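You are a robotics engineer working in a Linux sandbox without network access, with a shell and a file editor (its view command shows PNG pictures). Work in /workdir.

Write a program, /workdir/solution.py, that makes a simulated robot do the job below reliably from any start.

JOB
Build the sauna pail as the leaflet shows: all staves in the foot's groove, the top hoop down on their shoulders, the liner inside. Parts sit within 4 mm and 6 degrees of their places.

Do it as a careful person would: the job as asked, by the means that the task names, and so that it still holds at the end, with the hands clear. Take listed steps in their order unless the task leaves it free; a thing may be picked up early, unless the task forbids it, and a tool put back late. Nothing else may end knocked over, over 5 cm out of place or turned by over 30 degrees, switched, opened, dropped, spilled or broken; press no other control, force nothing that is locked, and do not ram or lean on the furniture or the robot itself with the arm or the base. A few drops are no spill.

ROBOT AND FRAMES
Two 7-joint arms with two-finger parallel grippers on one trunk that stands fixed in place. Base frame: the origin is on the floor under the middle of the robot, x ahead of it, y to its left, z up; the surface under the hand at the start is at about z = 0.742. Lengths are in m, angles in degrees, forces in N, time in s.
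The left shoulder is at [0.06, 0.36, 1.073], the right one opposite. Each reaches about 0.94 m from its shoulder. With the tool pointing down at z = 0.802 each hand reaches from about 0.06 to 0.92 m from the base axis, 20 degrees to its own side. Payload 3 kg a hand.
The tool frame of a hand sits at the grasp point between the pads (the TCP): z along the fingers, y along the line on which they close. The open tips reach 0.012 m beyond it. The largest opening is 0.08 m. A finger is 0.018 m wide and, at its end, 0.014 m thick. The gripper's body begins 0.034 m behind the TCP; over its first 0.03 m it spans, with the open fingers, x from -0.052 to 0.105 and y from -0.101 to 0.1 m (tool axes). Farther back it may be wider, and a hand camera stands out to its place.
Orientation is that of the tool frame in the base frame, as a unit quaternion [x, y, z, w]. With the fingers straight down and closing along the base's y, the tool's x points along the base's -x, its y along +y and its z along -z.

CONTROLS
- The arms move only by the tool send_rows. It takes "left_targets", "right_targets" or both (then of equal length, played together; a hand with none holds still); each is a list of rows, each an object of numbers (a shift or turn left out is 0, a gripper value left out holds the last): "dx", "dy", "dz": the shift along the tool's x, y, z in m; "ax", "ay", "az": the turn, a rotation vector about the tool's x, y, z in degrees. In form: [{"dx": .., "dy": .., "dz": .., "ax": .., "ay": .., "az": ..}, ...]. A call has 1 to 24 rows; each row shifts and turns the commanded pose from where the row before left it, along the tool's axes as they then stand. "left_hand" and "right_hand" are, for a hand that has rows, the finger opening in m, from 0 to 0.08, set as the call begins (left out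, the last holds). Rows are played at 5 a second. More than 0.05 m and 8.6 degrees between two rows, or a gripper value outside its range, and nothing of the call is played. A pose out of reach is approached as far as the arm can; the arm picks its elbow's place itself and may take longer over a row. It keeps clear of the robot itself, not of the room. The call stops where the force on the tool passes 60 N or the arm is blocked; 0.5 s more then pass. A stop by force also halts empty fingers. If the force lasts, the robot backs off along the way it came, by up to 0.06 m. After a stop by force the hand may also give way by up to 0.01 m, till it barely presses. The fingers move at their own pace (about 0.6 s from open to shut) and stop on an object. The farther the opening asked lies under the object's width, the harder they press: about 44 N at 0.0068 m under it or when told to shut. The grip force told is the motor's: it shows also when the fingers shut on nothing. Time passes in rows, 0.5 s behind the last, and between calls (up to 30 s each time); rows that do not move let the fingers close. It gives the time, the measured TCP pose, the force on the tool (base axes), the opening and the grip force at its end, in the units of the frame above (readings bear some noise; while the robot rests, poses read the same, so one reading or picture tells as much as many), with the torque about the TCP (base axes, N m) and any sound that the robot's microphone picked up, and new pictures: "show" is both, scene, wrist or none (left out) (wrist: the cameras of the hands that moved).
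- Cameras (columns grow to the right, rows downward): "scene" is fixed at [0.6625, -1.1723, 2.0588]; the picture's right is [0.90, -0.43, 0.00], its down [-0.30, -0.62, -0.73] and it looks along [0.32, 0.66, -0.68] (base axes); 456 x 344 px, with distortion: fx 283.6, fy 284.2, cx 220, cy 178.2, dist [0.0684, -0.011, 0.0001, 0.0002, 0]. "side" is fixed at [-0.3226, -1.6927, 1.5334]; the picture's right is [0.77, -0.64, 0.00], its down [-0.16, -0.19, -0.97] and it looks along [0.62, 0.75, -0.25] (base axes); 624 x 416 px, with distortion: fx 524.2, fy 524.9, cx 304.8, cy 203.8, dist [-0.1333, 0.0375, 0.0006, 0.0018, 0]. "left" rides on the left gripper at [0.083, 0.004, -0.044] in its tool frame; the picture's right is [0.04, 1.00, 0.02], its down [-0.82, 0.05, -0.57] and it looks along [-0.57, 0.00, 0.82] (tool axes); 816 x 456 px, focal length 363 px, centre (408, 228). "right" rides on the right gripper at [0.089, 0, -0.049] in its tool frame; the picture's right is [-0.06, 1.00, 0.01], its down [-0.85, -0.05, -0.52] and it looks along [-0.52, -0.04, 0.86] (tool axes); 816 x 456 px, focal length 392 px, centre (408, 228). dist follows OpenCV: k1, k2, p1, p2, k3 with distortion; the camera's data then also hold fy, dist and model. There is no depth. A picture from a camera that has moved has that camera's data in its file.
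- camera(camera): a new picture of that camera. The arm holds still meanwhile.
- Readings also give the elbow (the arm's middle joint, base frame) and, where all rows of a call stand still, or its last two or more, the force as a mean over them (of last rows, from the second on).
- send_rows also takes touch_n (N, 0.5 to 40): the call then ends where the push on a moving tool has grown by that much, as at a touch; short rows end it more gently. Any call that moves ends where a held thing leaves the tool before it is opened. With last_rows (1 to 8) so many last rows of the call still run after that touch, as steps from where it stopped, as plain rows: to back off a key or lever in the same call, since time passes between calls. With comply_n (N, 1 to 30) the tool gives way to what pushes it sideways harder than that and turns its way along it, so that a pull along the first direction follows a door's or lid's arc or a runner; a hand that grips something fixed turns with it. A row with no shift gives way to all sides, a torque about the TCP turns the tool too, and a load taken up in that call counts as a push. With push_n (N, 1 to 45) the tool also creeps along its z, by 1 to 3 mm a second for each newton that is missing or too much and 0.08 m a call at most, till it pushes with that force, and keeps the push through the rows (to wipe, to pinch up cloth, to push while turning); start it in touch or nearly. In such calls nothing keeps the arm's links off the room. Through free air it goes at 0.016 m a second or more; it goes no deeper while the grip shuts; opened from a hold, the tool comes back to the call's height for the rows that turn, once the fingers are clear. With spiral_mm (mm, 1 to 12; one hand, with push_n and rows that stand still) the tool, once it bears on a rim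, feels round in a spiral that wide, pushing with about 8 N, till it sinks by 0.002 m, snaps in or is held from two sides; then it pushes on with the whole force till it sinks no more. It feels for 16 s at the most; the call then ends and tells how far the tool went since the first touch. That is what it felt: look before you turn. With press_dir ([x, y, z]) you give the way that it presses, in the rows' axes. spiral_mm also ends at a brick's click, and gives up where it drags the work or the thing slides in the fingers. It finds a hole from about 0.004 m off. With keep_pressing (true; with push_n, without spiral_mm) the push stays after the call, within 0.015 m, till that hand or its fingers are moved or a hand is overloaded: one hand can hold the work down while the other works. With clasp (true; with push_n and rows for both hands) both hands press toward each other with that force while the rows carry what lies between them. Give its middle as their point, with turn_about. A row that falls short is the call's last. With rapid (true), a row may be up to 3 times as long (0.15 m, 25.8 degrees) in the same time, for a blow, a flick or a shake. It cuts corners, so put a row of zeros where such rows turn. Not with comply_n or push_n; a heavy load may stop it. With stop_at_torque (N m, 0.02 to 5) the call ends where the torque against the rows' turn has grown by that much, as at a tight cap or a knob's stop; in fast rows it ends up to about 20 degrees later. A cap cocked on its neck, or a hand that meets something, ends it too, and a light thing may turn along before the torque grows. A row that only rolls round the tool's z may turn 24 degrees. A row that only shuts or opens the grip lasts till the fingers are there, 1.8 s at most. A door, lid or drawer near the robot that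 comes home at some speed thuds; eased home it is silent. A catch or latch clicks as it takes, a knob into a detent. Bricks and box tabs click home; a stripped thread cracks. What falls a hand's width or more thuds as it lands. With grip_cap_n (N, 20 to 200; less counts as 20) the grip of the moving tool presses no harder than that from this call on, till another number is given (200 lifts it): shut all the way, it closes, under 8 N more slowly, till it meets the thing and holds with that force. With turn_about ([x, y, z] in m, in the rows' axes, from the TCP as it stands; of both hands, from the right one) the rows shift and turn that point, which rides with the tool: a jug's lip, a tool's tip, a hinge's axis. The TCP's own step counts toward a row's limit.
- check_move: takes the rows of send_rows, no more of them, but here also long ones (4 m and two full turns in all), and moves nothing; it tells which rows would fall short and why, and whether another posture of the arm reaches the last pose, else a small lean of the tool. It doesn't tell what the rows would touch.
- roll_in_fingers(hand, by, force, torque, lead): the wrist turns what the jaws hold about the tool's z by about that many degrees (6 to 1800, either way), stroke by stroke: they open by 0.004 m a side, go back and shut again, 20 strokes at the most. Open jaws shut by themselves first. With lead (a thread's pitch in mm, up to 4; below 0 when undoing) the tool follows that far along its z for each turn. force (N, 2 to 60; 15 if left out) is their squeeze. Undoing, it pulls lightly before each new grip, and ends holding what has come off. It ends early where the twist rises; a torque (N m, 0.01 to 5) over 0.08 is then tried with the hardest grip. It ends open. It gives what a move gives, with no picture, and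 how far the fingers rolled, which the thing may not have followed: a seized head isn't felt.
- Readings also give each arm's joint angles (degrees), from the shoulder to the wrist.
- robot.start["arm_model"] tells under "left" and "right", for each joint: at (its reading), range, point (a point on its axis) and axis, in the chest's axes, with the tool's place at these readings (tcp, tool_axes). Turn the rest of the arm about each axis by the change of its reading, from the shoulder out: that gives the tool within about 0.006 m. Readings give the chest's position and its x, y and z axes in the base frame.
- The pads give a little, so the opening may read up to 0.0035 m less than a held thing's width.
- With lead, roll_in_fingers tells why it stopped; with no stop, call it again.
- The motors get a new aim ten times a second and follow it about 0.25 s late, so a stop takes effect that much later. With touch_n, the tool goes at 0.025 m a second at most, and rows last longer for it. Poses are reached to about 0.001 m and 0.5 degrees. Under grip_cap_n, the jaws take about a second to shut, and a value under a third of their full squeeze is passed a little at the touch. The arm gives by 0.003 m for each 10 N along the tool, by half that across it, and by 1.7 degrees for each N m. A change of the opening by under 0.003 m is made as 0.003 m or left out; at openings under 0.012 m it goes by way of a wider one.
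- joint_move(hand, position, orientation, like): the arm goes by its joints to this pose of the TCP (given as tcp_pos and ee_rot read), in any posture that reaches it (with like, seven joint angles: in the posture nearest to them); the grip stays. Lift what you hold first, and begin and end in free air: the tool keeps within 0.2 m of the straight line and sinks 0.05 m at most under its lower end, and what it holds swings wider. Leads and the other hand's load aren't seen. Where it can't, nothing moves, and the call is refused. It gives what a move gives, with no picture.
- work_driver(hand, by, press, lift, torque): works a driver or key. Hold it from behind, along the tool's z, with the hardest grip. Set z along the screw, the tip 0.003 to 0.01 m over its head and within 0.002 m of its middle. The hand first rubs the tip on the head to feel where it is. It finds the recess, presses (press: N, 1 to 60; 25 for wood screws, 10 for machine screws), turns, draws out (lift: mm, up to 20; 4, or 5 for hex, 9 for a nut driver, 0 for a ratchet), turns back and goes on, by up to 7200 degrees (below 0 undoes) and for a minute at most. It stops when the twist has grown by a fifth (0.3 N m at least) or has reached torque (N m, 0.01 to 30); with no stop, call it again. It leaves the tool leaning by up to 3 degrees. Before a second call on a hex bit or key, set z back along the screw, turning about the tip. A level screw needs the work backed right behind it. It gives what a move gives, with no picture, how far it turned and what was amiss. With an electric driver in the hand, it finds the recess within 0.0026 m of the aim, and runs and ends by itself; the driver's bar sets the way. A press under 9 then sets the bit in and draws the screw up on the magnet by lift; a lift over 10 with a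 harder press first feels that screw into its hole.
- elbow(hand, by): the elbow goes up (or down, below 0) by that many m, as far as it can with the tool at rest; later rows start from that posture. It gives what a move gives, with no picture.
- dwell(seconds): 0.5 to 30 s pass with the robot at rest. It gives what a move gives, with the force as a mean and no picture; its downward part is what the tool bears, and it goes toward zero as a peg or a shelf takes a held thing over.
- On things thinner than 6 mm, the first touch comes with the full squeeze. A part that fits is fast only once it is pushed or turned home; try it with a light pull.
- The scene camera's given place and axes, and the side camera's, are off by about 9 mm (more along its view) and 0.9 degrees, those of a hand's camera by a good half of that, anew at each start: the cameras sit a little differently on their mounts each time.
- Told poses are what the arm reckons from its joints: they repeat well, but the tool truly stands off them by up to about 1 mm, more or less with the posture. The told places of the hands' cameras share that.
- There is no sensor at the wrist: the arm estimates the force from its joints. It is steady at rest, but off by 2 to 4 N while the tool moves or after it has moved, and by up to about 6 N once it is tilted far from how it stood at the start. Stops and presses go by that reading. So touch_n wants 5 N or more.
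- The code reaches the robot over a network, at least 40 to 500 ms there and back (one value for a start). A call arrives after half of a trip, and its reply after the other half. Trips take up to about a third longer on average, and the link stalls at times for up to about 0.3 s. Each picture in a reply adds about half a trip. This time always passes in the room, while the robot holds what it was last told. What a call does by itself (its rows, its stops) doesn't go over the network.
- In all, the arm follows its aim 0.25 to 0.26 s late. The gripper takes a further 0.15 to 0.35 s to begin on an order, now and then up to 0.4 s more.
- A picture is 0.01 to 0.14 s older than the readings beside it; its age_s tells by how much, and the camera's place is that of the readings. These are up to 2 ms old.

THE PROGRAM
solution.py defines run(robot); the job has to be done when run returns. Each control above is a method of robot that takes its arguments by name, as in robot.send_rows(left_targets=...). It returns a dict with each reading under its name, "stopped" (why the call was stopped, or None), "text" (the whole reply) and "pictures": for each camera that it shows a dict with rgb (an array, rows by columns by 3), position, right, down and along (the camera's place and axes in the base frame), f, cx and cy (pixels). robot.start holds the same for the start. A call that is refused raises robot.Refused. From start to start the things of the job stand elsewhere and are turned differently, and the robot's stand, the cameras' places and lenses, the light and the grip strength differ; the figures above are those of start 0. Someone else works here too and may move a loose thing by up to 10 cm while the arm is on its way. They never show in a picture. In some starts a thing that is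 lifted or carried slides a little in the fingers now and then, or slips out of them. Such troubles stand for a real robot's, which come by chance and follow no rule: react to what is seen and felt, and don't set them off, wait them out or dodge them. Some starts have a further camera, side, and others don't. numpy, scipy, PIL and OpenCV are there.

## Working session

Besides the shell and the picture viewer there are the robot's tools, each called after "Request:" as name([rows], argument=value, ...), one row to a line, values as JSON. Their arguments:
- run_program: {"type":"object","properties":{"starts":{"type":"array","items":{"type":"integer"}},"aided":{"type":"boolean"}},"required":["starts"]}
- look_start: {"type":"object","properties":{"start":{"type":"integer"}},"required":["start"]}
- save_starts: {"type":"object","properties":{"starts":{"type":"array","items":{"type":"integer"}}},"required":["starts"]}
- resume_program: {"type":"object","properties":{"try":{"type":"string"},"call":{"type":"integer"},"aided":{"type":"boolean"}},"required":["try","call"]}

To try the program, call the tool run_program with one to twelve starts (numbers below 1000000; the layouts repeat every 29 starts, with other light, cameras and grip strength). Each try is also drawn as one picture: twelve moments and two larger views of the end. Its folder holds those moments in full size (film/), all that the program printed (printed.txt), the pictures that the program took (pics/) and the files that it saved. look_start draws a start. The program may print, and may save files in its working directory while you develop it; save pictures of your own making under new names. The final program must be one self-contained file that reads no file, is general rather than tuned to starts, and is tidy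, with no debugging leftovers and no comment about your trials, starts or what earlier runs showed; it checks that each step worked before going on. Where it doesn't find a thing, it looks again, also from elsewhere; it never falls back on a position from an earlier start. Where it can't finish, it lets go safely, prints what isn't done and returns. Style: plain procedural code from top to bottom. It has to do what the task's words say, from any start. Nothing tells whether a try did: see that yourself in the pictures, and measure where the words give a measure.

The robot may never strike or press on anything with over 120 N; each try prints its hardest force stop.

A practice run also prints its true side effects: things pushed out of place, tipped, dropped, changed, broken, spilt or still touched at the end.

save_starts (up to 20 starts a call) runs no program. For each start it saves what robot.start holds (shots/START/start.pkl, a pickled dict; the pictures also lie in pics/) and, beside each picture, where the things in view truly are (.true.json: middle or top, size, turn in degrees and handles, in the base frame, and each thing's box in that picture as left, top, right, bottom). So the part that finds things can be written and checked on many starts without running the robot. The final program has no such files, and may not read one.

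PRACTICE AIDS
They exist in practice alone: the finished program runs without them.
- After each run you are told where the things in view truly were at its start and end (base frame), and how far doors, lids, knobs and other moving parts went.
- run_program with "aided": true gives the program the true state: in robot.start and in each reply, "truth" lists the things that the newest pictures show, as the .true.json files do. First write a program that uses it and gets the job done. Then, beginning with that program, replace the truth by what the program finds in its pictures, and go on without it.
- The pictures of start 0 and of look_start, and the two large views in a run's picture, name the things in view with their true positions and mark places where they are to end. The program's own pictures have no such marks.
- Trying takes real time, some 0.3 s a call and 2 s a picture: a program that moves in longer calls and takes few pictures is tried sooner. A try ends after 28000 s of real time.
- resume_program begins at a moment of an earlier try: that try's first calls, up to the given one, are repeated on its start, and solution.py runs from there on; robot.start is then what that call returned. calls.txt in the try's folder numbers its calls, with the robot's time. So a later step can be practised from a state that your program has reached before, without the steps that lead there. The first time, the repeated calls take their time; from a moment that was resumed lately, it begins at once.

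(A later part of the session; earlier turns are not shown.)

```bash
cd /workdir && sed -n 520,1000p final.py
```

```text
    profile = 0
    for aside in (-1.5, 0, 1.5):
        spots = (pixels + aside * along)[:, None] + offsets[:, None] * across[:, None]
        profile = profile + cv2.remap(view["image"], spots.astype(np.float32), None, cv2.INTER_CUBIC,
                                      borderMode=cv2.BORDER_REPLICATE) / 3
    pitch = offsets[1] - offsets[0]
    slope = norm(profile[:, 2:] - profile[:, :-2], axis=2) / (2 * pitch)
    before, here, after = slope[:, :-2], slope[:, 1:-1], slope[:, 2:]
    places = offsets[2:-2] + 0.5 * pitch * np.clip((after - before) / np.maximum(2 * here - before - after, 1e-9), -1, 1)
    strength = np.where((here > before) & (here >= after), here ** 2 / (here ** 2 + 0.015 ** 2), 0.0)
    best = np.arange(len(edges)), (strength * here ** 0.3 * np.exp(-1.5 * (places / reach) ** 2)).argmax(1)
    return pixels + places[best][:, None] * across, across, strength[best] * (abs(places[best]) < reach)


def leeway(item, millimetres, degrees, pivot=np.eye(4), about=None):
    """How far a fit may take the pose of a thing, view or camera from a prior one, in the axes of a pivot on it."""
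    spread = np.r_[np.broadcast_to(millimetres, 3) * MM, np.radians(np.broadcast_to(degrees, 3))]
    return {"item": item, "spread": spread, "pivot": pivot, "prior": item["pose"] if about is None else about}


def fit(job, views, things, leeways, reaches, scenery=(), scale_spread=1e-6):
    """Move what has leeway until the things' edges lie on the pictures' edges, searching within shrinking reaches."""
    size = 6 * len(leeways) + 1
    first_scale = job["scale"]
    for reach in reaches:
        matches = []
        for view in views:
            for thing in things:
                edges, outline = edges_in_view(job, view, thing, [*things, *scenery])
                edges, outline = (edges[outline], outline[outline]) if reach > 4 else (edges, outline)
                if len(edges) > 2:
                    found, across, strength = nearest_edges(job, view, thing, edges, reach)
                    matches.append((view, thing, edges[:, 0], found, across, strength * np.where(outline, 1.0, 0.5)))
        for width in (0.6 * reach, 0.4 * reach, 0.3 * reach):
            stiffness = np.r_[np.ravel([way["spread"] for way in leeways]), scale_spread] ** -2.0
            offsets = [to_vector(inv(way["prior"] @ way["pivot"]) @ way["item"]["pose"] @ way["pivot"]) for way in leeways]
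            normal, pull = np.diag(stiffness), -stiffness * np.r_[np.ravel(offsets), job["scale"] - first_scale]
            for view, thing, model, found, across, strength in matches:
                eye = eye_of(job, view)
                points = apply(thing["pose"], job["scale"] * model)
                local = apply(inv(eye), points)
                miss = ((found - project(job, view, points)[0]) * across).sum(1)
                rate = across * view["focal"] / local[:, 2:]
                rate = np.c_[rate, -(rate * local[:, :2]).sum(1) / local[:, 2]] @ eye[:3, :3].T
                rows = np.zeros((len(miss), size))
                rows[:, -1] = (rate @ thing["pose"][:3, :3] * model).sum(1)
                movers = ((thing, thing["pose"], 1), (view, view["pose"], -1), (job["mount"][view["camera"]], eye, -1))
                for index, way in enumerate(leeways):
                    for item, pose, sign in movers:
                        if way["item"] is item:
                            axes = pose @ way["pivot"]
                            push = sign * rate @ axes[:3, :3]
                            rows[:, 6 * index:6 * index + 6] = np.c_[push, np.cross(apply(inv(axes), points), push)]
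                weights = strength / (1 + (miss / width) ** 2) ** 2 / (1.0 + 0.3 * reach) ** 2
                normal += rows.T @ (rows * weights[:, None])
                pull += rows.T @ (weights * miss)
            step = np.linalg.solve(normal, pull)
            job["scale"] += step[-1]
            for way, change in zip(leeways, step[:-1].reshape(-1, 6)):
                way["item"]["pose"] = way["item"]["pose"] @ way["pivot"] @ from_vector(change) @ inv(way["pivot"])


def support(job, views, thing, scenery=()):
    """The share of the thing's visible edges that the pictures confirm, and how many points were tried."""
    confirmed = tried = 0.0
    for view in views:
        edges, outline = edges_in_view(job, view, thing, [thing, *scenery])
        if len(edges):
            found, _, strength = nearest_edges(job, view, thing, edges, 2)
            miss = norm(found - project(job, view, apply(thing["pose"], job["scale"] * edges[:, 0]))[0], axis=1)
            weights = np.where(outline, 1.0, 0.5)
            confirmed += weights @ (strength * np.exp(-0.5 * (miss / 0.8) ** 2))
            tried += weights.sum()
    return confirmed / (tried + 5), tried


# ---------------------------------------------------------------- finding things

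def edge_distances(view):
    """For eight directions, the distance in pixels to the picture's nearest edge of about that direction."""
    if "distances" not in view:
        dx, dy = (cv2.Sobel(view["image"], -1, *order) * 1250 for order in ((1, 0), (0, 1)))
        thin = cv2.Canny(dx.astype(np.int16), dy.astype(np.int16), 100, 220, L2gradient=True) > 0
        double = np.arctan2(-2 * (dx * dy).sum(2), (dy * dy - dx * dx).sum(2))
        layers = [cv2.distanceTransform((~thin | (np.cos(double - i * np.pi / 4) < 0.8)).astype(np.uint8), cv2.DIST_L2, 3)
                  for i in range(8)]
        view["distances"] = np.minimum(np.stack(layers, -1) + 0.5, 255).astype(np.uint8)
    return view["distances"]


def some_of(items, count):
    return items[np.random.default_rng(0).permutation(len(items))[:count]]


def placed(poses, points, weight=1.0):
    """The points (or, with weight 0, directions) in each of many poses."""
    return points @ poses[:, :3, :3].transpose(0, 2, 1) + weight * poses[:, None, :3, 3]


def exact(pose):
    return from_vector(to_vector(pose.astype(float)))


def pixels_and_directions(job, view, points, along):
    pixels, inside = project(job, view, points)
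    run = project(job, view, points + MM * along)[0] - pixels
    return pixels, np.round(np.arctan2(run[:, 1], run[:, 0]) * 8 / np.pi).astype(int) % 8, inside


def likeness(job, views, kind, poses, tolerance, shown=None):
    """A quick score from 0 to 1 for many poses of a shape: are there edges near its outline, or near the shown edges?"""
    hits, tried = np.zeros(len(poses)), np.zeros(len(poses))
    for view, edges in zip(views, shown or [some_of(SHAPES[kind]["edges"], 300 if kind == "liner" else 90)] * len(views)):
        eye = eye_of(job, view)[:3, 3]
        for first in range(0, len(poses), 2000):
            batch = poses[first:first + 2000]
            sight = (eye - batch[:, None, :3, 3]) @ batch[:, :3, :3] - job["scale"] * edges[:, 0]
            outline = np.einsum("ijk,jk->ij", sight, edges[:, 2]) * np.einsum("ijk,jk->ij", sight, edges[:, 3]) < 0
            used = outline | (shown is not None)
            points, along = placed(batch, job["scale"] * edges[:, 0])[used], placed(batch, edges[:, 1], 0.0)[used]
            pixels, direction, inside = pixels_and_directions(job, view, points, along)
            miss = look_up(edge_distances(view), pixels, direction) * norm(points - eye, axis=1) / view["focal"][0]
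            owner = first + np.nonzero(used)[0]
            hits += np.bincount(owner, inside / (1 + (miss / tolerance) ** 2), len(poses))
            tried += np.bincount(owner, inside, len(poses))
    return hits / (tried + 20)


def of_right_colour(job, views, kind, poses):
    """Those of the poses in which the views would not see bare board on a stave, nor mostly light on the black liner."""
    shape = SHAPES[kind]
    inner = shape["middle"] + (some_of(shape["cloud"], 16) - shape["middle"]) * (0.8, 0.3, 0.8)
    layer, share = ("light", 0.4) if kind == "liner" else ("green", 0.06)
    wrong, seen = np.zeros(len(poses)), np.zeros(len(poses))
    for view in views if kind != "hoop" else ():
        pixels, inside = project(job, view, placed(poses, job["scale"] * inner))
        wrong, seen = wrong + (inside * look_up(view[layer], pixels)).mean(1), seen + inside.mean(1)
        keep = wrong < 0.15 + share * len(views)
        poses, wrong, seen = poses[keep], wrong[keep], seen[keep]
    return poses[wrong < 0.15 + share * seen]


def pose_grid(origin, half_x, half_y, pitch, attitudes):
    """Each attitude at each point of a level grid (mm) around the origin."""
    xs, ys = (np.arange(-(half // pitch), half // pitch + 1) * pitch * MM for half in (half_x, half_y))
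    places = np.array([origin @ shift(x, y, 0) for x in xs for y in ys], np.float32)
    return (places[:, None] @ np.array(attitudes, np.float32)).reshape(-1, 4, 4)


def best_poses(job, views, kind, poses, tolerance, count):
    """The most likely of the poses, no two of them at the same place."""
    poses = np.concatenate([of_right_colour(job, views, kind, poses[first:first + 20000])
                            for first in range(0, len(poses) + 1, 20000)])
    scores = likeness(job, views, kind, poses, tolerance)
    middles = placed(poses, SHAPES[kind]["middle"][None])[:, 0]
    best = []
    while len(best) < count and scores.max(initial=0) > 0.2:
        index = scores.argmax()
        best.append(exact(poses[index]))
        scores[norm(middles - middles[index], axis=1) < 4 * tolerance] = 0
    return best


def camera_leeways(job, views):
    mounts = [leeway(mount, (4, 4, 7), 0.6, about=mount["told"]) for mount in job["mount"].values()]
    return mounts + [leeway(view, 0.8, 0.12, about=view["told"]) for view in views]


def slide_over(job, view, thing, span=50):
    """Slide and zoom the thing's edges over one picture: the best score, and the view's pose that it stands for."""
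    edges = edges_in_view(job, view, thing, [thing])[0]
    points = apply(thing["pose"], job["scale"] * edges[:, 0])
    pixels, directions = pixels_and_directions(job, view, points, edges[:, 1] @ thing["pose"][:3, :3].T)[:2]
    middle = apply(inv(eye_of(job, view)), points.mean(0))
    centre = project(job, view, points.mean(0))[0]
    layers = 1 / (1 + (edge_distances(view).transpose(2, 0, 1) / np.float32(1.7)) ** 2)
    layers = np.pad(layers, ((0, 0), (2 * span, 2 * span), (2 * span, 2 * span)), constant_values=0.25)
    best = (0.0, view["pose"])
    for zoom in np.arange(0.87, 1.15, 0.012):
        corners = np.round(centre + zoom * (pixels - centre)).astype(int) + span
        corners = np.clip(corners, 0, np.array(layers.shape[:0:-1]) - 2 * span)
        scores = sum(layers[d, y:y + 2 * span, x:x + 2 * span] for (x, y), d in zip(corners, directions)) / len(pixels)
        if scores.max() > best[0]:
            pixel = centre + np.array(np.unravel_index(scores.argmax(), scores.shape))[::-1] - span
            seen = np.r_[(pixel - view["centre"]) / view["focal"], 1.0] * middle[2] / zoom
            best = (scores.max(), shift(*eye_of(job, view)[:3, :3] @ (middle - seen)) @ view["pose"])
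    return best


def find_foot(job, views):
    """Find the foot near its place on the board, and with it the kit's scale and how the cameras sit."""
    poses = pose_grid(job["board"], 60, 60, 5, [raised(turn("z", yaw), -0.003) for yaw in (-4, -2, 0, 2, 4)])
    foot = {"kind": "foot", "pose": exact(poses[likeness(job, views, "foot", poses, 5 * MM).argmax()])}
    clear = []
    for hand in HANDS:
        whole = [view for view in views if view["camera"] == hand and project(job, view, cloud_of(job, foot))[1].mean() > 0.7]
        slides = [slide_over(job, view, foot) for view in whole]
        enough = max([0.35] + [0.8 * score for score, _ in slides])
        clear += [{**view, "pose": pose} for view, (score, pose) in zip(whole, slides) if score > enough]
    ways = [leeway(foot, 20, (0.02, 0.02, 5))]
    fit(job, clear, [foot], ways + [leeway(view, 3, 0.3) for view in clear], (4, 3, 2))
    fit(job, clear, [foot], ways + camera_leeways(job, clear), (3, 3, 2), scale_spread=0.03)
    fit(job, views, [foot], ways + camera_leeways(job, views), (4, 3, 2), scale_spread=0.03)
    return foot if support(job, views, foot)[0] > STILL_THERE else None


def find_fingers(job, hand, views):
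    """From now on, count this tool's poses from where its camera sees the open pads.

    In the mean of several pictures only the fingers stay sharp.
    """
    mean = {**views[0], "image": np.mean([view["image"] for view in views], 0), "openings": {}, "pose": np.eye(4)}
    unscaled, pads = {**job, "scale": 1.0}, {"kind": "pads", "pose": np.eye(4)}
    fit(unscaled, [mean], [pads], [leeway(pads, 1, (0.01, 0.01, 0.5))], (14, 8, 4, 2))
    offset = pads["pose"]
    if support(unscaled, [mean], pads)[0] > FOUND and norm(offset[:3, 3]) < 0.003:
        job["fingers"][hand] = offset
        job["mount"][hand] = {key: inv(offset) @ pose for key, pose in job["mount"][hand].items()}
        job["tool"][hand], job["aim"][hand] = job["tool"][hand] @ offset, job["aim"][hand] @ offset


def best_nearby(job, views, shown, pose, spread, pivot, tolerance):
    """Of random poses around this one, the one in which the shown edges match the pictures best."""
    changes = spread * job["random"].normal(size=(400, 6)) * np.linspace(0, 1, 400)[:, None] ** 0.3
    moves = np.tile(np.eye(4), (len(changes), 1, 1))
    moves[:, :3, :3], moves[:, :3, 3] = Rotation.from_rotvec(changes[:, 3:]).as_matrix(), changes[:, :3]
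    poses = pose @ pivot @ moves @ inv(pivot)
    return poses[np.argmax(likeness(job, views, None, poses, tolerance, shown) - 0.001 * ((changes / spread) ** 2).sum(1))]


def track(job, views, thing, millimetres, degrees, pivot=np.eye(4)):
    """Find a thing that may be off its pose by about so much, and give its support.

    A fit from where it is thought to be competes with one after a shrinking random search.
    """
    scenery = others(job, thing)
    rover = dict(thing)
    way = leeway(rover, millimetres, degrees, pivot)
    for share, tolerance in SEARCH_ROUNDS:
        shown = [some_of(edges_in_view(job, view, rover, [rover, *scenery])[0], 100) for view in views]
        rover["pose"] = best_nearby(job, views, shown, rover["pose"], share * way["spread"], pivot, tolerance)
    fit(job, views, [rover], [way], (4, 3, 2), scenery)
    fit(job, views, [thing], [leeway(thing, millimetres, degrees, pivot)], (6, 4, 3, 2), scenery)
    stayed, roved = (support(job, views, trial, scenery)[0] for trial in (thing, rover))
    if roved < stayed + 0.04:
        return stayed
    thing["pose"] = rover["pose"]
    return roved


def register(job, view, things):
    """Bring a view roughly into line with the things, whose places are known."""
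    edges = []
    for thing in things:
        turned = edges_in_view(job, view, thing, others(job, None))[0] @ thing["pose"][:3, :3].T
        turned[:, 0] += thing["pose"][:3, 3] / job["scale"]
        edges.append(turned)
    shown, drift = [some_of(np.concatenate(edges), 250)], np.eye(4)
    for share, tolerance in SEARCH_ROUNDS:
        drift = best_nearby(job, [view], shown, drift, share * leeway(view, 1, 0.15)["spread"], view["pose"], 0.6 * tolerance)
    view["pose"] = inv(drift) @ view["pose"]


def among(thing, things):
    return any(thing is other for other in things)


def others(job, thing):
    return [other for other in [job["rails"], *job["things"]] if other is not thing]


def overlaps(job, thing):
    """Whether the thing would share its room with a known one."""
    tree = cKDTree(np.vstack([cloud_of(job, other) for other in job["things"] if other is not thing]))
    return np.isfinite(tree.query(cloud_of(job, thing), distance_upper_bound=3 * MM)[0]).mean() > 0.15


def floats(job, part):
    """Whether this would be a stave that leans with nothing to lean on."""
    own = cloud_of(job, part)
    return has_fallen(part) and np.ptp(own[:, 2]) > 0.04 and cKDTree(surroundings(job, part)).query(own)[0].min() > 0.006


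def kinds_of(kind):
    """The handle stave also counts among the staves."""
    return STAVES if kind == "stave" else (kind,)


def missing(job, kind):
    """How many parts of a kind are not located."""
    return KIT.get(kind, 1) - sum(thing["kind"] in kinds_of(kind) for thing in job["things"])


def admit(job, part):
    middle = cloud_of(job, part).mean(0)
    dismissed = part["score"] < CLEAR and any(norm(middle - place) < 0.05 for place in job["dead ends"])
    if missing(job, part["kind"]) and not (dismissed or overlaps(job, part) or floats(job, part)):
        job["things"].append(part)


def upright_poses(job, kind, origin, half_x, half_y):
    """Poses of a part that stands on the board or on the bench close by it, within so many mm of the origin."""
    pitch, yaws = {"stave": (4, np.arange(0, 180, 10)), "hoop": (6, np.arange(0, 45, 7.5)), "liner": (6, [0])}[kind]
    poses = pose_grid(origin, half_x, half_y, pitch, [turn("z", yaw) for yaw in yaws])
    inside, outside = (0, 45) if kind == "stave" else (-70, 150)
    beside = off_board(job, poses[:, :3, 3], inside) & ~off_board(job, poses[:, :3, 3], outside)
    return np.concatenate([poses[~off_board(job, poses[:, :3, 3], -inside)], raised(poses[beside], -BOARD_THICKNESS * MM)])


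def tilted_poses(job, kind, origin, half, yaws, tilts, rolls, levels):
    """Poses of a part that lies or leans, with its underside within so many mm of the origin."""
    attitudes = [turn("z", yaw) @ turn("x", tilt) @ turn("z", roll) for yaw, tilt, roll in product(yaws, tilts, rolls)]
    resting = [raised(pose, -cloud_of(job, {"kind": kind, "pose": pose})[:, 2].min()) for pose in attitudes]
    return pose_grid(origin, half, half, 5 if kind == "stave" else 8, [raised(pose, z * MM) for pose in resting for z in levels])


def near_things(job, poses):
    """Those poses of a stave in which there is something close by for it to lean on."""
    middles = placed(poses, job["scale"] * SHAPES["stave"]["middle"][None])[:, 0]
    return poses[np.isfinite(cKDTree(surroundings(job, None)[::7]).query(middles, distance_upper_bound=0.04)[0])]


def likely_poses(job, kind, origin, stood_there):
    """Sets of poses around an origin, the likelier first: upright, toppled on the spot, leaning or lying anywhere."""
    yield upright_poses(job, kind, origin, 150, 150)
    if kind == "stave" and stood_there:
        tilts = [side * tilt for side in (-1, 1) for tilt in range(10, 100, 8)]
        yield tilted_poses(job, kind, origin, 45, range(-30, 31, 10), tilts, (-12, 0, 12), (-10, 0, 10))
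    if kind == "stave":
        yield tilted_poses(job, kind, origin, 150, range(0, 360, 10), (70, 80, 90), [0], (-10, 0, 12, 26))
        yield near_things(job, tilted_poses(job, kind, origin, 150, range(0, 180, 10), [90], range(18, 180, 18), (0, 8)))
        yield near_things(job, tilted_poses(job, kind, origin, 150, range(0, 360, 10), range(10, 70, 10), [0], [0]))
    elif kind == "hoop":
        yield tilted_poses(job, kind, origin, 150, range(0, 360, 30), range(10, 70, 11), range(0, 45, 15), [0])
    else:
        yield tilted_poses(job, kind, origin, 190, range(0, 360, 10), (10, 20, 88), [0], (-10, 0))


def best_flip(job, views, kind, pose, flips, room):
    """Track a part from this pose after each of the flips about its middle; the best result, with its score."""
    middle = middle_of(job, kind)
    trials = [{"kind": kind, "pose": pose @ middle @ flip @ inv(middle)} for flip in flips]
    for trial in trials:
        trial["score"] = track(job, views, trial, *room, middle) + (0.1 if kind == "liner" else 0.0)
        if kind == "stave" and missing(job, "handle"):
            trial["score"] += 0.3 * max(0, support(job, views, {**trial, "kind": "grip"}, job["things"])[0] - 0.35)
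    return max(trials, key=lambda trial: trial["score"])


def examine(job, views, kind, pose):
    """The part that fits the views best near this pose, whichever way round it is.

    A fallen stave's shoulder can pass for its lower end, so it is also tried with those two exchanged.
    """
    if kind != "stave":
        return best_flip(job, views, kind, pose, [np.eye(4)], (3, 3) if tilt_of(pose) < FALLEN else (4, 4))
    if tilt_of(pose) < FALLEN:
        return best_flip(job, views, kind, pose, [np.eye(4), turn("z", 180)], ((2.5, 2.5, 0.4), (0.15, 0.1, 4)))
    parts = [best_flip(job, views, kind, pose, [np.eye(4)] + [turn(axis, 180) for axis in "xyz"], (4, 4))]
    if parts[0]["score"] > FOUND - 0.05:
        flips = [kit_shift(job, 0, 0, SHOULDER - STAVE_TOP) @ turn(axis, 180) for axis in "xy"]
        parts.append(best_flip(job, views, kind, parts[0]["pose"], flips, (2, 2)))
    return max(parts, key=lambda part: part["score"])


def candidates(job, views, kind, pose_sets, expected):
    """Scored parts, one by one: the expected one, then those near the likeliest poses of each set."""
    if expected:
        expected["score"] = settles(job, views, expected)
        yield expected
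    for poses in pose_sets:
        for pose in best_poses(job, views, kind, poses, (2.5 if kind == "stave" else 3.6) * MM, 3 * missing(job, kind) + 12):
            if not overlaps(job, {"kind": kind, "pose": pose}):
                yield examine(job, views, kind, pose)


def find_among(job, views, kind, pose_sets, least, expected=None):
    """Take into the scene the missing parts of a kind that the views show near any of these poses, the clearest first."""
    doubtful = []
    for part in candidates(job, views, kind, pose_sets, expected):
        if part["score"] > CLEAR:
            admit(job, part)
        elif part["score"] > (FOUND if part is expected else least):
            doubtful.append(part)
        if not missing(job, kind):
            break
    for part in sorted(doubtful, key=lambda part: -part["score"]):
        admit(job, part)


def tell_handle(job, views):
    """Of the loose staves, the long one is that on top of which all views so far show a handle most clearly."""
    staves = [part for part in loose_parts(job) if part["kind"] in STAVES]
    if staves and not occupant(job, "handle", 0):
        for part in staves:
            part["kind"] = "stave"
        for part in staves:
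            quality, tried = support(job, views, {**part, "kind": "grip"}, job["things"])
            part["handle edges"] = np.add(part.get("handle edges", (0, 5)), (quality * tried, tried))
        shares = [np.divide(*part["handle edges"]) for part in staves]
        if max(shares) > FOUND or not missing(job, "stave"):
            staves[np.argmax(shares)]["kind"] = "handle"


def refine_scene(job, views):
    """Fit all that is found, the kit's scale and the cameras' mounts to the views together."""
    ways = [leeway(thing, 2, (2, 2, 2) if thing["kind"] in ("hoop", "liner") else (0.05, 0.05, 2)) for thing in job["things"]]
    fit(job, views, job["things"], ways + camera_leeways(job, views), (4, 4, 3, 2, 2), [job["rails"]], 0.02)
    job["board"] = job["rails"]["pose"] = job["foot"]["pose"]


# ---------------------------------------------------------------- looking around

def board_heading(job):
    return np.degrees(np.arctan2(job["board"][1, 1], job["board"][0, 1]))


def aloft(job, hand, pose, height=0.0):
    """This pose within reach, at the given height or else as high as needed to pass over everything on the board."""
    lowest = apply(pose, corners_of(arm_boxes(job, hand, pose, 0.08)))[..., 2].min()
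    clear = job["board"][2, 3] + TRAVEL_HEIGHT + max(0.0, pose[2, 3] - lowest - 0.025)
    return within_reach(hand, pose, max(height, clear))


def travel(job, hand, goal, opening):
    """Take the empty hand to above the goal, over the top of everything on the board."""
    start, end = aloft(job, hand, job["aim"][hand]), aloft(job, hand, goal, goal[2, 3])
    if job["aim"][hand][2, 3] < start[2, 3] - 0.003:
        move(job, hand, [start])
    raise_elbow(job, hand)
    if not move(job, hand, [end], opening=opening):
        move(job, hand, [end], opening=opening)


def park(job, hand):
    """Take the hand aside, to where its camera watches the foot."""
    place = np.array([0.45, job["board"][1, 3] + 0.42 * SIDE[hand], job["board"][2, 3] + 0.28])
    toward = job["board"][:3, 3] - place
    travel(job, hand, tool_pose(place, np.degrees(np.arctan2(toward[1], toward[0]))) @ turn("y", -25), opening=0.08)
    unwind_shoulder(job, hand)
    job["parked"].add(hand)


def bring_hand(job, hand, goal, opening):
    """Bring the empty hand over the goal. But for a handover, only one hand is over the board at a time."""
    if OTHER[hand] not in job["parked"] and not job["held"]:
        park(job, OTHER[hand])
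    travel(job, hand, goal, opening)
    if is_wound(job, hand):
        park(job, hand)
        travel(job, hand, goal, opening)
    job["parked"].discard(hand)


def settle(job):
    command(job, "dwell", seconds=0.5)


def snap(job, hand):
    return make_view(job, hand, job["robot"].camera(camera=hand)["pictures"][hand])


def look_at(job, hand, target, heading, slant=30, height=0.0):
    """A view of the target from a heading on the board, with the line of sight at a slant from plumb."""
    mount = job["mount"][hand]["pose"]
    lean = np.clip(slant - np.degrees(np.arccos(mount[2, 2])), -20, 20)
    pose = tool_pose((0, 0, 0), board_heading(job) + heading) @ turn("y", -lean)
    height += job["board"][2, 3] + TRAVEL_HEIGHT
    eye = raised(pose, height) @ mount
    place = target - eye[:3, 3] - eye[:3, 2] * (target[2] - eye[2, 3]) / eye[2, 2]
    bring_hand(job, hand, shift(*place[:2], height) @ pose, 0.08)
    settle(job)
    return snap(job, hand)


def survey(job, hand):
    """Views of the foot and of this hand's half of the board, varied enough to calibrate its camera."""
    views = []
    for out, depth, heading, slant, height in ((140, -20, -75, 22, 0.0), (60, -10, -35, 42, 0.02), (130, -10, 0, 25, 0.07),
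                                               (300, -10, 0, 35, 0.0), (260, -20, 50, 18, 0.05), (110, -20, 90, 45, 0.0)):
        target = apply(job["board"], np.array([-SIDE[hand] * out, depth, 50]) * MM)
```

```bash
cd /workdir && sed -n 1000,1460p final.py
```

```text
        target = apply(job["board"], np.array([-SIDE[hand] * out, depth, 50]) * MM)
        views.append(look_at(job, hand, target, -SIDE[hand] * heading, slant, height))
    return views


def find_site(job):
    """Find the board and on it the foot, looking from elsewhere if need be. Gives the views that show them, or None."""
    views = [make_view(job, camera, picture) for camera, picture in job["robot"].start["pictures"].items()]
    for aside in (0.0, -0.4, 0.4, 0.0):
        board = find_board(job, views)
        job["board"] = shift(0.75, aside, BENCH_HEIGHT + 0.03) @ turn("z", -90) if board is None else board
        views = [view for hand in HANDS for view in survey(job, hand)]
        job["foot"] = None if board is None else find_foot(job, views)
        if job["foot"]:
            return views
        job["scale"] = 1.0
        for mount in job["mount"].values():
            mount["pose"] = mount["told"]
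    return None


def find_kit(job):
    """Find the foot and the loose parts. False if there is no foot to build on."""
    views = find_site(job)
    if views is None:
        return False
    job["board"] = job["foot"]["pose"]
    job["things"], job["rails"] = [job["foot"]], {"kind": "rails", "pose": job["board"]}
    for kind in 2 * list(KIT):
        if missing(job, kind):
            half_x, half_y = (230, 128) if kind == "stave" else (420, 150)
            poses = upright_poses(job, kind, job["board"] @ kit_shift(job, *BOARD_MIDDLE, 0), half_x, half_y)
            find_among(job, views, kind, [poses], FOUND)
            tell_handle(job, views)
            refine_scene(job, views)
    for hand in HANDS:
        find_fingers(job, hand, [view for view in views if view["camera"] == hand])
    return True


def nearest_hand(place):
    return min(HANDS, key=lambda hand: norm(place - shoulder(hand)))


def look_around(job, place):
    """Views of a place from four sides, so that nothing flat is edge-on in all of them."""
    sides = ((-65, 30), (0, 42), (0, 18), (65, 30))
    return line_up(job, [look_at(job, nearest_hand(place), place, heading, slant, 0.04) for heading, slant in sides])


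def line_up(job, views, ignored=None):
    """Fit the views to the known things but one, following the foot's play in its nest, and note each arm's error."""
    foot, loose = job["foot"], loose_parts(job)
    fitted = [thing for thing in job["things"] if not among(thing, [foot, ignored, *loose])]
    copies = [dict(part) for part in fitted]
    things = [foot, *copies, *(part for part in loose if part is not ignored)]
    ways = [leeway(view, 1, 0.15) for view in views] + [leeway(part, 0.5, 0.7) for part in copies]
    ways.append(leeway(foot, (0.6, 0.6, 0.01), (0.01, 0.01, 0.5), about=job["board"]))
    before = foot["pose"]
    for view in views:
        register(job, view, things)
    fit(job, views, things, ways, (4, 3, 2), [job["rails"]] + [thing for thing in job["things"] if thing is ignored])
    for part in fitted:
        part["pose"] = foot["pose"] @ inv(before) @ part["pose"]
    for view in views:
        hand, error = view["camera"], view["pose"] @ inv(view["told"])
        for poses in (job["tool"], job["aim"]):
            poses[hand] = error @ inv(job["error"][hand]) @ poses[hand]
        job["error"][hand] = error
    return views


def observe(job, hands, ignored=None):
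    settle(job)
    return line_up(job, [snap(job, hand) for hand in hands], ignored)


def search_around(job, pose, expected, least):
    """Look for all missing parts around a pose, where one may be expected.

    A stave that fell may have disturbed its neighbours, so these are checked too.
    """
    local = inv(job["board"]) @ pose
    origin = job["board"] @ shift(*local[:2, 3], 0) @ turn("z", np.degrees(np.arctan2(local[1, 0], local[0, 0])))
    views = look_around(job, raised(origin, 0.04)[:3, 3])
    neighbours = [part for part in loose_parts(job) if part["kind"] in STAVES and difference(origin, part["pose"])[0] < 0.15]
    all_in_place(job, views, neighbours if missing(job, "stave") else ())
    for kind in KIT:
        own = expected if expected and expected["kind"] in kinds_of(kind) else None
        if missing(job, kind):
            find_among(job, views, kind, likely_poses(job, kind, origin, own is not None), least, own)
    tell_handle(job, views)


def find_missing(job, least=SURE):
    """Look for the parts that are not located, first where parts were last lost, then all over the board."""
    sweep, tried = [job["board"] @ shift(x, -0.02, 0) for x in (-0.12, 0.12, -0.36, 0.36)], []
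    while any(missing(job, kind) for kind in KIT) and sweep:
        untried = [part for part in job["lost"][-4:] if not among(part, tried)]
        if untried:
            tried.append(untried[-1])
            search_around(job, tried[-1]["pose"], dict(tried[-1]), least)
        else:
            search_around(job, sweep.pop(0), None, least)
    if not any(missing(job, kind) for kind in KIT):
        job["lost"].clear()


def settles(job, views, part):
    """Track a part that may have sunk, slid or tipped a little, more widely if need be, and give its support."""
    quality = track(job, views, part, (1.5, 1.5, 4), (2, 2, 1), middle_of(job, part["kind"]))
    for _ in range(4):
        if quality < SURE:
            quality = track(job, views, part, (3, 3, 8), (4, 4, 3), middle_of(job, part["kind"]))
    return quality


def lies_reversed(job, views, part):
    """Whether close views show a fallen stave another way round than it seemed from afar; if so, its pose is corrected."""
    if part["kind"] != "stave" or not has_fallen(part) or job["held"]:
        return False
    scene = without(job, part)
    quality = track(scene, views, dict(part), 2, 2, middle_of(job, "stave"))
    best = examine(scene, views, "stave", part["pose"])
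    if difference(best["pose"], part["pose"])[1] < 90 or best["score"] < quality + 0.03:
        return False
    part["pose"] = best["pose"]
    return True


def lose(job, part):
    job["lost"].append(part)
    job["things"] = [thing for thing in job["things"] if thing is not part]


def all_in_place(job, views, doubted=()):
    """Check the loose parts that these views show: follow one that has shifted a little, give up one that is not there."""
    gone = []
    for part in [job["held"]] if job["held"] else loose_parts(job):
        trial, scenery = dict(part), others(job, part)
        fit(job, views, [trial], [leeway(trial, 0.5, 0.2)], (4, 3, 2), scenery)
        quality, tried = support(job, views, trial, scenery)
        if tried > 40 and quality < SURE:
            if track(without(job, part), views, trial, 2, 2, middle_of(job, part["kind"])) > max(SURE, quality + 0.2):
                part["pose"] = trial["pose"]
            elif quality < STILL_THERE or among(part, doubted):
                gone.append(part)
    for part in gone:
        lose(job, part)
    return not gone


# ---------------------------------------------------------------- choosing hand and grip

def stave_seat(job, slot):
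    return job["foot"]["pose"] @ turn("z", 180 - 45 * slot) @ kit_shift(job, 0, -GROOVE_RADIUS, GROOVE_FLOOR)


def seats(job, kind, slot):
    """The poses in which a part counts as fitted."""
    if kind in STAVES:
        return [stave_seat(job, slot)]
    height, step = (GROOVE_FLOOR + SHOULDER, 45) if kind == "hoop" else (DISC_TOP, 30)
    return [job["foot"]["pose"] @ turn("z", yaw) @ kit_shift(job, 0, 0, height) for yaw in range(0, 360, step)]


def leaning_seats(job, slot):
    """For a seat just out of reach: the stave in the groove's mouth, leaning inward along its neighbour's edge."""
    mouth, away = stave_seat(job, slot) @ kit_shift(job, 0, 0, 15), np.sign(slot - 4.5) * 0.414 * (slot > 0)
    return [mouth @ turn("x", -tilt) @ turn("y", away * tilt) for tilt in (2, 3, 4, 5, 6)]


def tips_at(spot, heading, lean):
    """The tool pose, leaned about its closing line, that brings the lowest edge of the fingertips to the spot's height."""
    drop = 12 * np.cos(np.radians(lean)) + 9 * abs(np.sin(np.radians(lean)))
    return spot @ shift(0, 0, drop * MM) @ turn("z", heading) @ turn("y", 180 + lean)


def top_grips(job, part, heading, lean):
    """Grips from above, each as pose, width (mm) and cost.

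    Staves are held by their faces, best below the shoulder, or by their edges; hoop and liner by the wall.
    """
    kind, cost = part["kind"], (lean / 20) ** 2
    if kind == "stave":
        faces = [(tips_at(kit_shift(job, x, y, z), heading, lean), width, cost + extra + (x / 13) ** 2)
                 for y, z, width, extra in ((0, 69, 9.8, 0), (1.2, 85, 7.4, 1.2)) for x in (0, -7, 7, -13, 13, -19, 19, -24, 24)]
        edge = kit_shift(job, 0, -2.5, SHOULDER) @ turn("z", heading + 90)
        return faces + [(tips_at(edge @ shift(back * MM * np.sin(np.radians(lean)), 0, 0), 0, lean), 57, cost + 1.2 + back / 5)
                        for back in (5, 10)]
    if kind == "handle":
        return [(tips_at(kit_shift(job, 0, 1, 138), heading, lean), 6.1, cost),
                (tips_at(kit_shift(job, 0, 1, 147), heading + 90, lean), 36.4, cost + 2)]
    if kind == "hoop":
        spot, wall = kit_shift(job, 0, HOOP_RADIUS, HOOP_TOP - 10), 2.2
    else:
        spot, wall = kit_shift(job, 0, LINER_RADIUS, LINER_TOP - 13) @ turn("x", -LINER_TAPER), 4
    return [(tips_at(turn("z", yaw) @ spot, heading, lean), wall, 3 * cost) for yaw in range(0, 360, 45)]


def side_grips(job, part, heading, lean):
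    """A fallen stave is held by its long edges, with the fingertips just short of its underside."""
    upper = np.sign(part["pose"][2, 1])
    spots = {z: kit_shift(job, 0, -3.9 * upper, z) @ turn("x", -90 * upper) for z in range(15, 76, 10)}
    return [(tips_at(spot, heading + 90, lean), 57.5, ((z - 47) / 20) ** 2 + (lean / 15) ** 2) for z, spot in spots.items()]


def cocked(pose, degrees):
    """A grip on the wall of hoop or liner with the fingers leaning inward, for more reach. Shutting, they tip the part up."""
    outward = np.sign(pose[:2, 1] @ pose[:2, 3])
    return pose @ shift(0, 0, 0.009) @ turn("x", outward * degrees) @ shift(0, 0, -0.009 - degrees / 20 * MM)


def grips(job, part, family=top_grips, hands=HANDS):
    """Ways to hold a part: the hand, the tool's pose in the part's frame as taken and as held, the width and a cost."""
    leans = (0, -8, 8, -15, 15, -20, 20, -25, 25, -30, 30, -35, 35, -42, 42, -50, 50, -58, 58)
    own, options = job["scale"] * SHAPES[part["kind"]]["cloud"], []
    for hand, heading, lean in product(hands, (0, 180), leans):
        cocks = [0] if part["kind"] in STAVES or abs(lean) not in (0, 15, 30) else (0, 12, 20, 26)
        for index, (pose, width, cost) in enumerate(family(job, part, heading, lean)):
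            name = (part["kind"], hand, heading, width, lean, index)
            cost += sum(1.0 * (failed == name) + 0.5 * (failed[:4] == name[:4]) for failed in job["failed grips"])
            if distance_to_boxes(gripper_boxes(job, hand, 0.0)[6:], apply(inv(pose), own)) > 5 * MM:
                options += [{"hand": hand, "pose": cocked(pose, cock), "held": pose, "width": width * MM * job["scale"],
                             "name": name, "cost": cost + cock / 2} for cock in cocks]
    return options


def has_fallen(part):
    return part["kind"] in STAVES and tilt_of(part["pose"]) > FALLEN


def distance_to_boxes(boxes, points):
    """The least distance from the points to the boxes, up to 10 mm."""
    points = points[points[:, 2] < 0.022]
    points = points[((points > boxes[:, 0].min(0) - 0.01) & (points < boxes[:, 1].max(0) + 0.01)).all(1)]
    gaps = np.maximum(np.maximum(boxes[:, None, 0] - points, points - boxes[:, None, 1]), 0)
    return np.sqrt((gaps ** 2).sum(2).min(initial=0.01 ** 2))


def surroundings(job, part):
    return np.vstack([cloud_of(job, thing) for thing in others(job, part)])


def pose_cost(job, hand, pose, opening, cloud, margin=2.5 * MM):
    """How near a tool pose and the rise from it come to the arm's limits, the cloud, the board and the leaflet."""
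    if tilt_of(pose) < 115:
        return np.inf
    length, roll, bend = np.min([spare_reach(hand, raised(pose, height)) for height in (0, 0.125)], axis=0)
    if length < margin or roll < 4000 * margin or bend < 3000 * margin:
        return np.inf
    boxes = arm_boxes(job, hand, pose, opening)
    corners = apply(pose, corners_of(boxes))
    _, depths, heights = apply(inv(job["board"]), corners).transpose(2, 0, 1)
    gap = min(((0.14 - depths) * 0.88 + heights * 0.48).min(), heights[2:].min())
    if gap < margin or (heights[:2] + BOARD_THICKNESS * MM * off_board(job, corners[:2], 8)).min() < margin - 0.004:
        return np.inf
    gap = min(gap, distance_to_boxes(boxes, apply(inv(pose), cloud)))
    if gap < margin:
        return np.inf
    stretch = max(0, 0.03 - length) * 60 + max(0, 0.006 - length) * 1000
    return stretch + max(0, 25 - roll) / 15 + max(0, 25 - bend) / 10 + max(0, 0.008 - gap) * 500


def on_board(job, pose):
    """Whether a part's pose is outside the foot."""
    return norm((pose - job["foot"]["pose"])[:2, 3]) > 0.08


def release_pose(job, part, goal):
    """The hoop is let go on the staves' tips, since no finger fits inside it farther down."""
    return raised(goal, 0.025) if part["kind"] == "hoop" and not on_board(job, goal) else goal


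def grip_costs(job, options, part, poses, wanted=True, releasing=False):
    """The cost of each wanted grip (columns) with the part in each of the poses (rows)."""
    cloud, costs = surroundings(job, part), np.full((len(poses), len(options)), np.inf)
    for row, column in np.argwhere(np.broadcast_to(wanted, costs.shape)):
        grip = options[column]
        pose, room = (grip["held"], RELEASE_ROOM) if releasing else (grip["pose"], FINGER_ROOM)
        costs[row, column] = pose_cost(job, grip["hand"], poses[row] @ pose, grip["width"] + room, cloud)
    return costs


def taking_costs(job, options, part, pose):
    return grip_costs(job, options, part, [pose])[0] + [grip["cost"] for grip in options]


def free_places(job, part):
    """Upright poses on the board with room to set the part down."""
    tree = cKDTree(surroundings(job, part)[:, :2])
    if part["kind"] in STAVES:
        spots = [(140, -19), (140, 45), (190, -50), (190, 20), (230, -20), (300, 0)]
        spots, yaws = spots + [(0, -125), (60, -125), (220, -110), (300, -90)], range(0, 360, 45)
    else:
        spots, yaws = product((250, 290), (-85, -20, 40)), (0, 22)
    spots = sorted({(side * x, y) for x, y in spots for side in (-1, 1)}, key=norm)
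    poses = [job["board"] @ kit_shift(job, x, y, 0) @ turn("z", yaw) for x, y in spots for yaw in yaws]
    return [pose for pose in poses if tree.query(cloud_of(job, {**part, "pose": pose})[:, :2])[0].min() > 0.012]


def place_cost(job, part, place):
    """A stave is best stood well back from the bench's edge, and where it would not topple off the board or onto another."""
    if part["kind"] not in STAVES or not on_board(job, place):
        return 0.0
    neighbours = [apply(inv(place), other["pose"][:3, 3]) for other in loose_parts(job)
                  if other is not part and other["kind"] in STAVES]
    hits = any(abs(x) < 0.06 and abs(y) < 0.12 for x, y, _ in neighbours)
    forward = max(0, -0.05 - (inv(job["board"]) @ place)[1, 3])
    return 1.5 * hits + 70 * forward + 2.0 * off_board(job, apply(place, [(0, -0.06, 0), (0, 0.06, 0)])).any()


def any_of(parts):
    """A stand-in for whichever of the parts gets moved. With several to choose from, all stay in the scene as obstacles."""
    return parts[0] if len(parts) == 1 else dict(parts[0])


def plan_route(job, parts, goals, places, giver=None):
    """The cheapest transfer of one of the parts to a goal, or to a place for a change of grip on the way; or None.

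    The giver, if any, is the grip in which one hand offers the part.
    """
    part = any_of(parts)
    options, scene = grips(job, part), job
    own = np.array([grip["cost"] for grip in options])
    if giver:
        scene = without(job, None, {"kind": "hand", "pose": part["pose"] @ giver["pose"]})
    wanted = [not giver or grip["hand"] != giver["hand"] for grip in options]
    taking = np.vstack([grip_costs(scene, options, each, [each["pose"]], wanted) for each in parts])
    if not goals or not np.isfinite(taking).any():
        return None
    wanted = np.array([[grip["width"] < 0.045 or on_board(job, goal) for grip in options] for goal in goals])
    fitting = grip_costs(job, options, part, [release_pose(job, part, goal) for goal in goals], wanted, True)
    fitting += [[place_cost(job, part, goal)] for goal in goals]
    first, second = own + taking.min(0), own + fitting.min(0)
    index = np.argmin(first + second - own)
    cost, goal = (first + second - own)[index], goals[fitting[:, index].argmin()]
    for place in places:
        extra = STOPOVER_COST + place_cost(job, part, place)
        wanted = np.minimum(first + second.min(), second + first.min()) + extra < cost
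        if wanted.any():
            resting = grip_costs(job, options, part, [place], wanted)[0]
            total = (first + resting).min() + (second + resting).min() + extra
            if total < cost:
                cost, goal, index = total, place, np.argmin(first + resting)
    if cost == np.inf:
        return None
    return {"part": parts[taking[:, index].argmin()], "grip": options[index], "goal": goal, "cost": cost}


def without(job, thing, *added):
    """The job with a scene that is only imagined."""
    return {**job, "things": [other for other in job["things"] if other is not thing] + list(added)}


def offers(job, part, hand):
    """Poses between the arms in which a stave, held from its upper side, points its top up toward the other hand."""
    upper, middle = np.sign(part["pose"][2, 1]), shift(0.62, 0, job["board"][2, 3] + 0.29)
    facing = turn("z", 90 - 90 * upper * SIDE[hand]) @ kit_shift(job, 0, 0, -50)
    return [middle @ turn("z", yaw) @ turn("x", SIDE[hand] * tilt) @ facing
            for yaw in (0, -20, 20, -40, 40) for tilt in (45, 35, 55)]


def plan_handover(job, part, giver, goals, places):
    """A transfer that begins with this hand lifting a fallen stave by its edges and offering it to the other; or None."""
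    options, poses, plans = grips(job, part, side_grips, [giver]), offers(job, part, giver), []
    taking = taking_costs(job, options, part, part["pose"])
    costs = taking + grip_costs(job, options, part, poses, np.isfinite(taking))
    for index in np.argsort(costs.min(0))[:4]:
        grip, offered, cost = options[index], {**part, "pose": poses[costs[:, index].argmin()]}, costs[:, index].min()
        plan = plan_route(without(job, part, offered), [offered], goals, places, grip) if cost < np.inf else None
        if plan:
            plans.append({**plan, "part": part, "first grip": grip, "offer": offered["pose"],
                          "cost": cost + STOPOVER_COST + plan["cost"]})
    return cheapest(plans)


def cheapest(plans):
    return min(filter(None, plans), key=lambda plan: plan["cost"], default=None)


def plan_transfer(job, parts, goals, places):
    handovers = [plan_handover(job, parts[0], giver, goals, places) for giver in HANDS if has_fallen(parts[0])]
    return cheapest([plan_route(job, parts, goals, places)] + handovers)


def by_urgency(job, parts):
    """Groups of parts to try in turn: fallen staves, one that could hardly be taken once the pail stands, those around it."""
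    fallen = [[part] for part in sorted(filter(has_fallen, parts), key=lambda part: -cloud_of(job, part)[:, 2].mean())]
    standing = [part for part in parts if not has_fallen(part)]
    built = {**job, "things": [job["foot"]] + [{"kind": kind, "pose": stave_seat(job, slot)} for kind, slot in STEPS[:8]]}
    options = grips(job, standing[0]) if standing else []
    for part in standing:
        if part["kind"] == "stave" and taking_costs(built, options, part, part["pose"]).min() > 9:
            return fallen + [[other] for other in sorted(standing, key=lambda other: difference(other["pose"], part["pose"])[0])]
    return fallen + ([standing] if len(standing) > 1 else []) + [[part] for part in standing]


def plan_step(job, parts, kind, slot):
    """The next transfer toward this seat; at need, one that sets aside a part that is in the way. None if there is none."""
    groups = by_urgency(job, parts)
    for goals in [seats(job, kind, slot)] + ([[seat] for seat in leaning_seats(job, slot)] if slot in (0, 1, 6, 7) else []):
        for group in groups:
            plan = plan_transfer(job, group, goals, free_places(job, any_of(group)))
            if plan:
                return plan
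        for blocker, part in product(loose_parts(job), parts):
            if blocker["kind"] != kind and difference(blocker["pose"], part["pose"])[0] < 0.2:
                places = [pose for pose in free_places(job, blocker) if difference(pose, part["pose"])[0] > 0.18]
                if plan_transfer(without(job, blocker), [part], goals, free_places(job, part)):
                    plan = plan_transfer(job, [blocker], places, [])
                    if plan:
                        return plan
    return None


def in_vain(job, spot, direction):
    """The cost of pulling at a spot in a direction in which that was tried before."""
    count = sum(norm(spot - tried["spot"]) < 0.015 and direction @ unit(tried["way"]) > 0.9 for tried in job["drags"])
    return 8 * count if count < 2 else np.inf


def drag_cost(job, part, spot, direction):
    """A stave slides best lengthwise, unless its shoulder can catch on what it lies on."""
    along = direction @ part["pose"][:3, 2]
    catches = part["pose"][2, 1] > 0 and along > 0.3
    return 5 * np.sqrt(max(0, 1 - along ** 2)) + 4 * catches + in_vain(job, spot, direction)


def touches(job, spot, leans):
    """Ways to put the shut fingertips on a spot: hand, pose and cost."""
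    return [(hand, tips_at(shift(*spot), board_heading(job) + heading, lean), (lean / 15) ** 2)
            for hand, heading, lean in product(HANDS, range(0, 360, 30), leans)]


def plan_drag(job, part, height):
    """A way to slide a lying stave to where a hand fits around it, with the shut fingertips so many mm up its face; or None."""
    if abs(part["pose"][2, 1]) < 0.8:
        return None
    spot = (part["pose"] @ kit_shift(job, 0, 4.9 * np.sign(part["pose"][2, 1]), height))[:3, 3]
    options = [grip for grip in grips(job, part, side_grips) if grip["cost"] < 4]
    cloud, tools, plans = surroundings(job, part), touches(job, spot, (0, -15, 15, -30, 30)), []
    tree, own = cKDTree(cloud), cloud_of(job, part) + 0.005 * UP
    for angle in (0, 15, 30, 60, 90, 120, 150, 165, 180, 195, 210, 240, 270, 300, 330, 345):
        direction, costs = apply(turn("z", angle), square_to(UP, part["pose"][:3, 2])), np.zeros(len(tools))
        ways = np.outer(np.arange(0, 0.25, 0.015), direction)
        touching = [np.isfinite(tree.query(own + way, distance_upper_bound=3 * MM)[0]).sum() for way in ways]
        for way, count in zip(ways, touching):
            for index in np.flatnonzero(np.isfinite(costs)):
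                hand, pose, cost = tools[index]
                costs[index] = max(costs[index], cost + pose_cost(job, hand, shift(*way) @ pose, 0.0, cloud))
            cost = costs.min() + drag_cost(job, part, spot, direction) + 15 * norm(way)
            if count > touching[0] + 3 or off_board(job, spot + way, -20) > off_board(job, spot, -20) or cost == np.inf:
                break
            cost += taking_costs(job, options, part, shift(*way) @ part["pose"]).min()
            if cost < np.inf and way.any():
                hand, pose, _ = tools[costs.argmin()]
                plans.append({"part": part, "hand": hand, "pose": pose, "spot": spot, "way": way, "cost": cost})
    return cheapest(plans)
```

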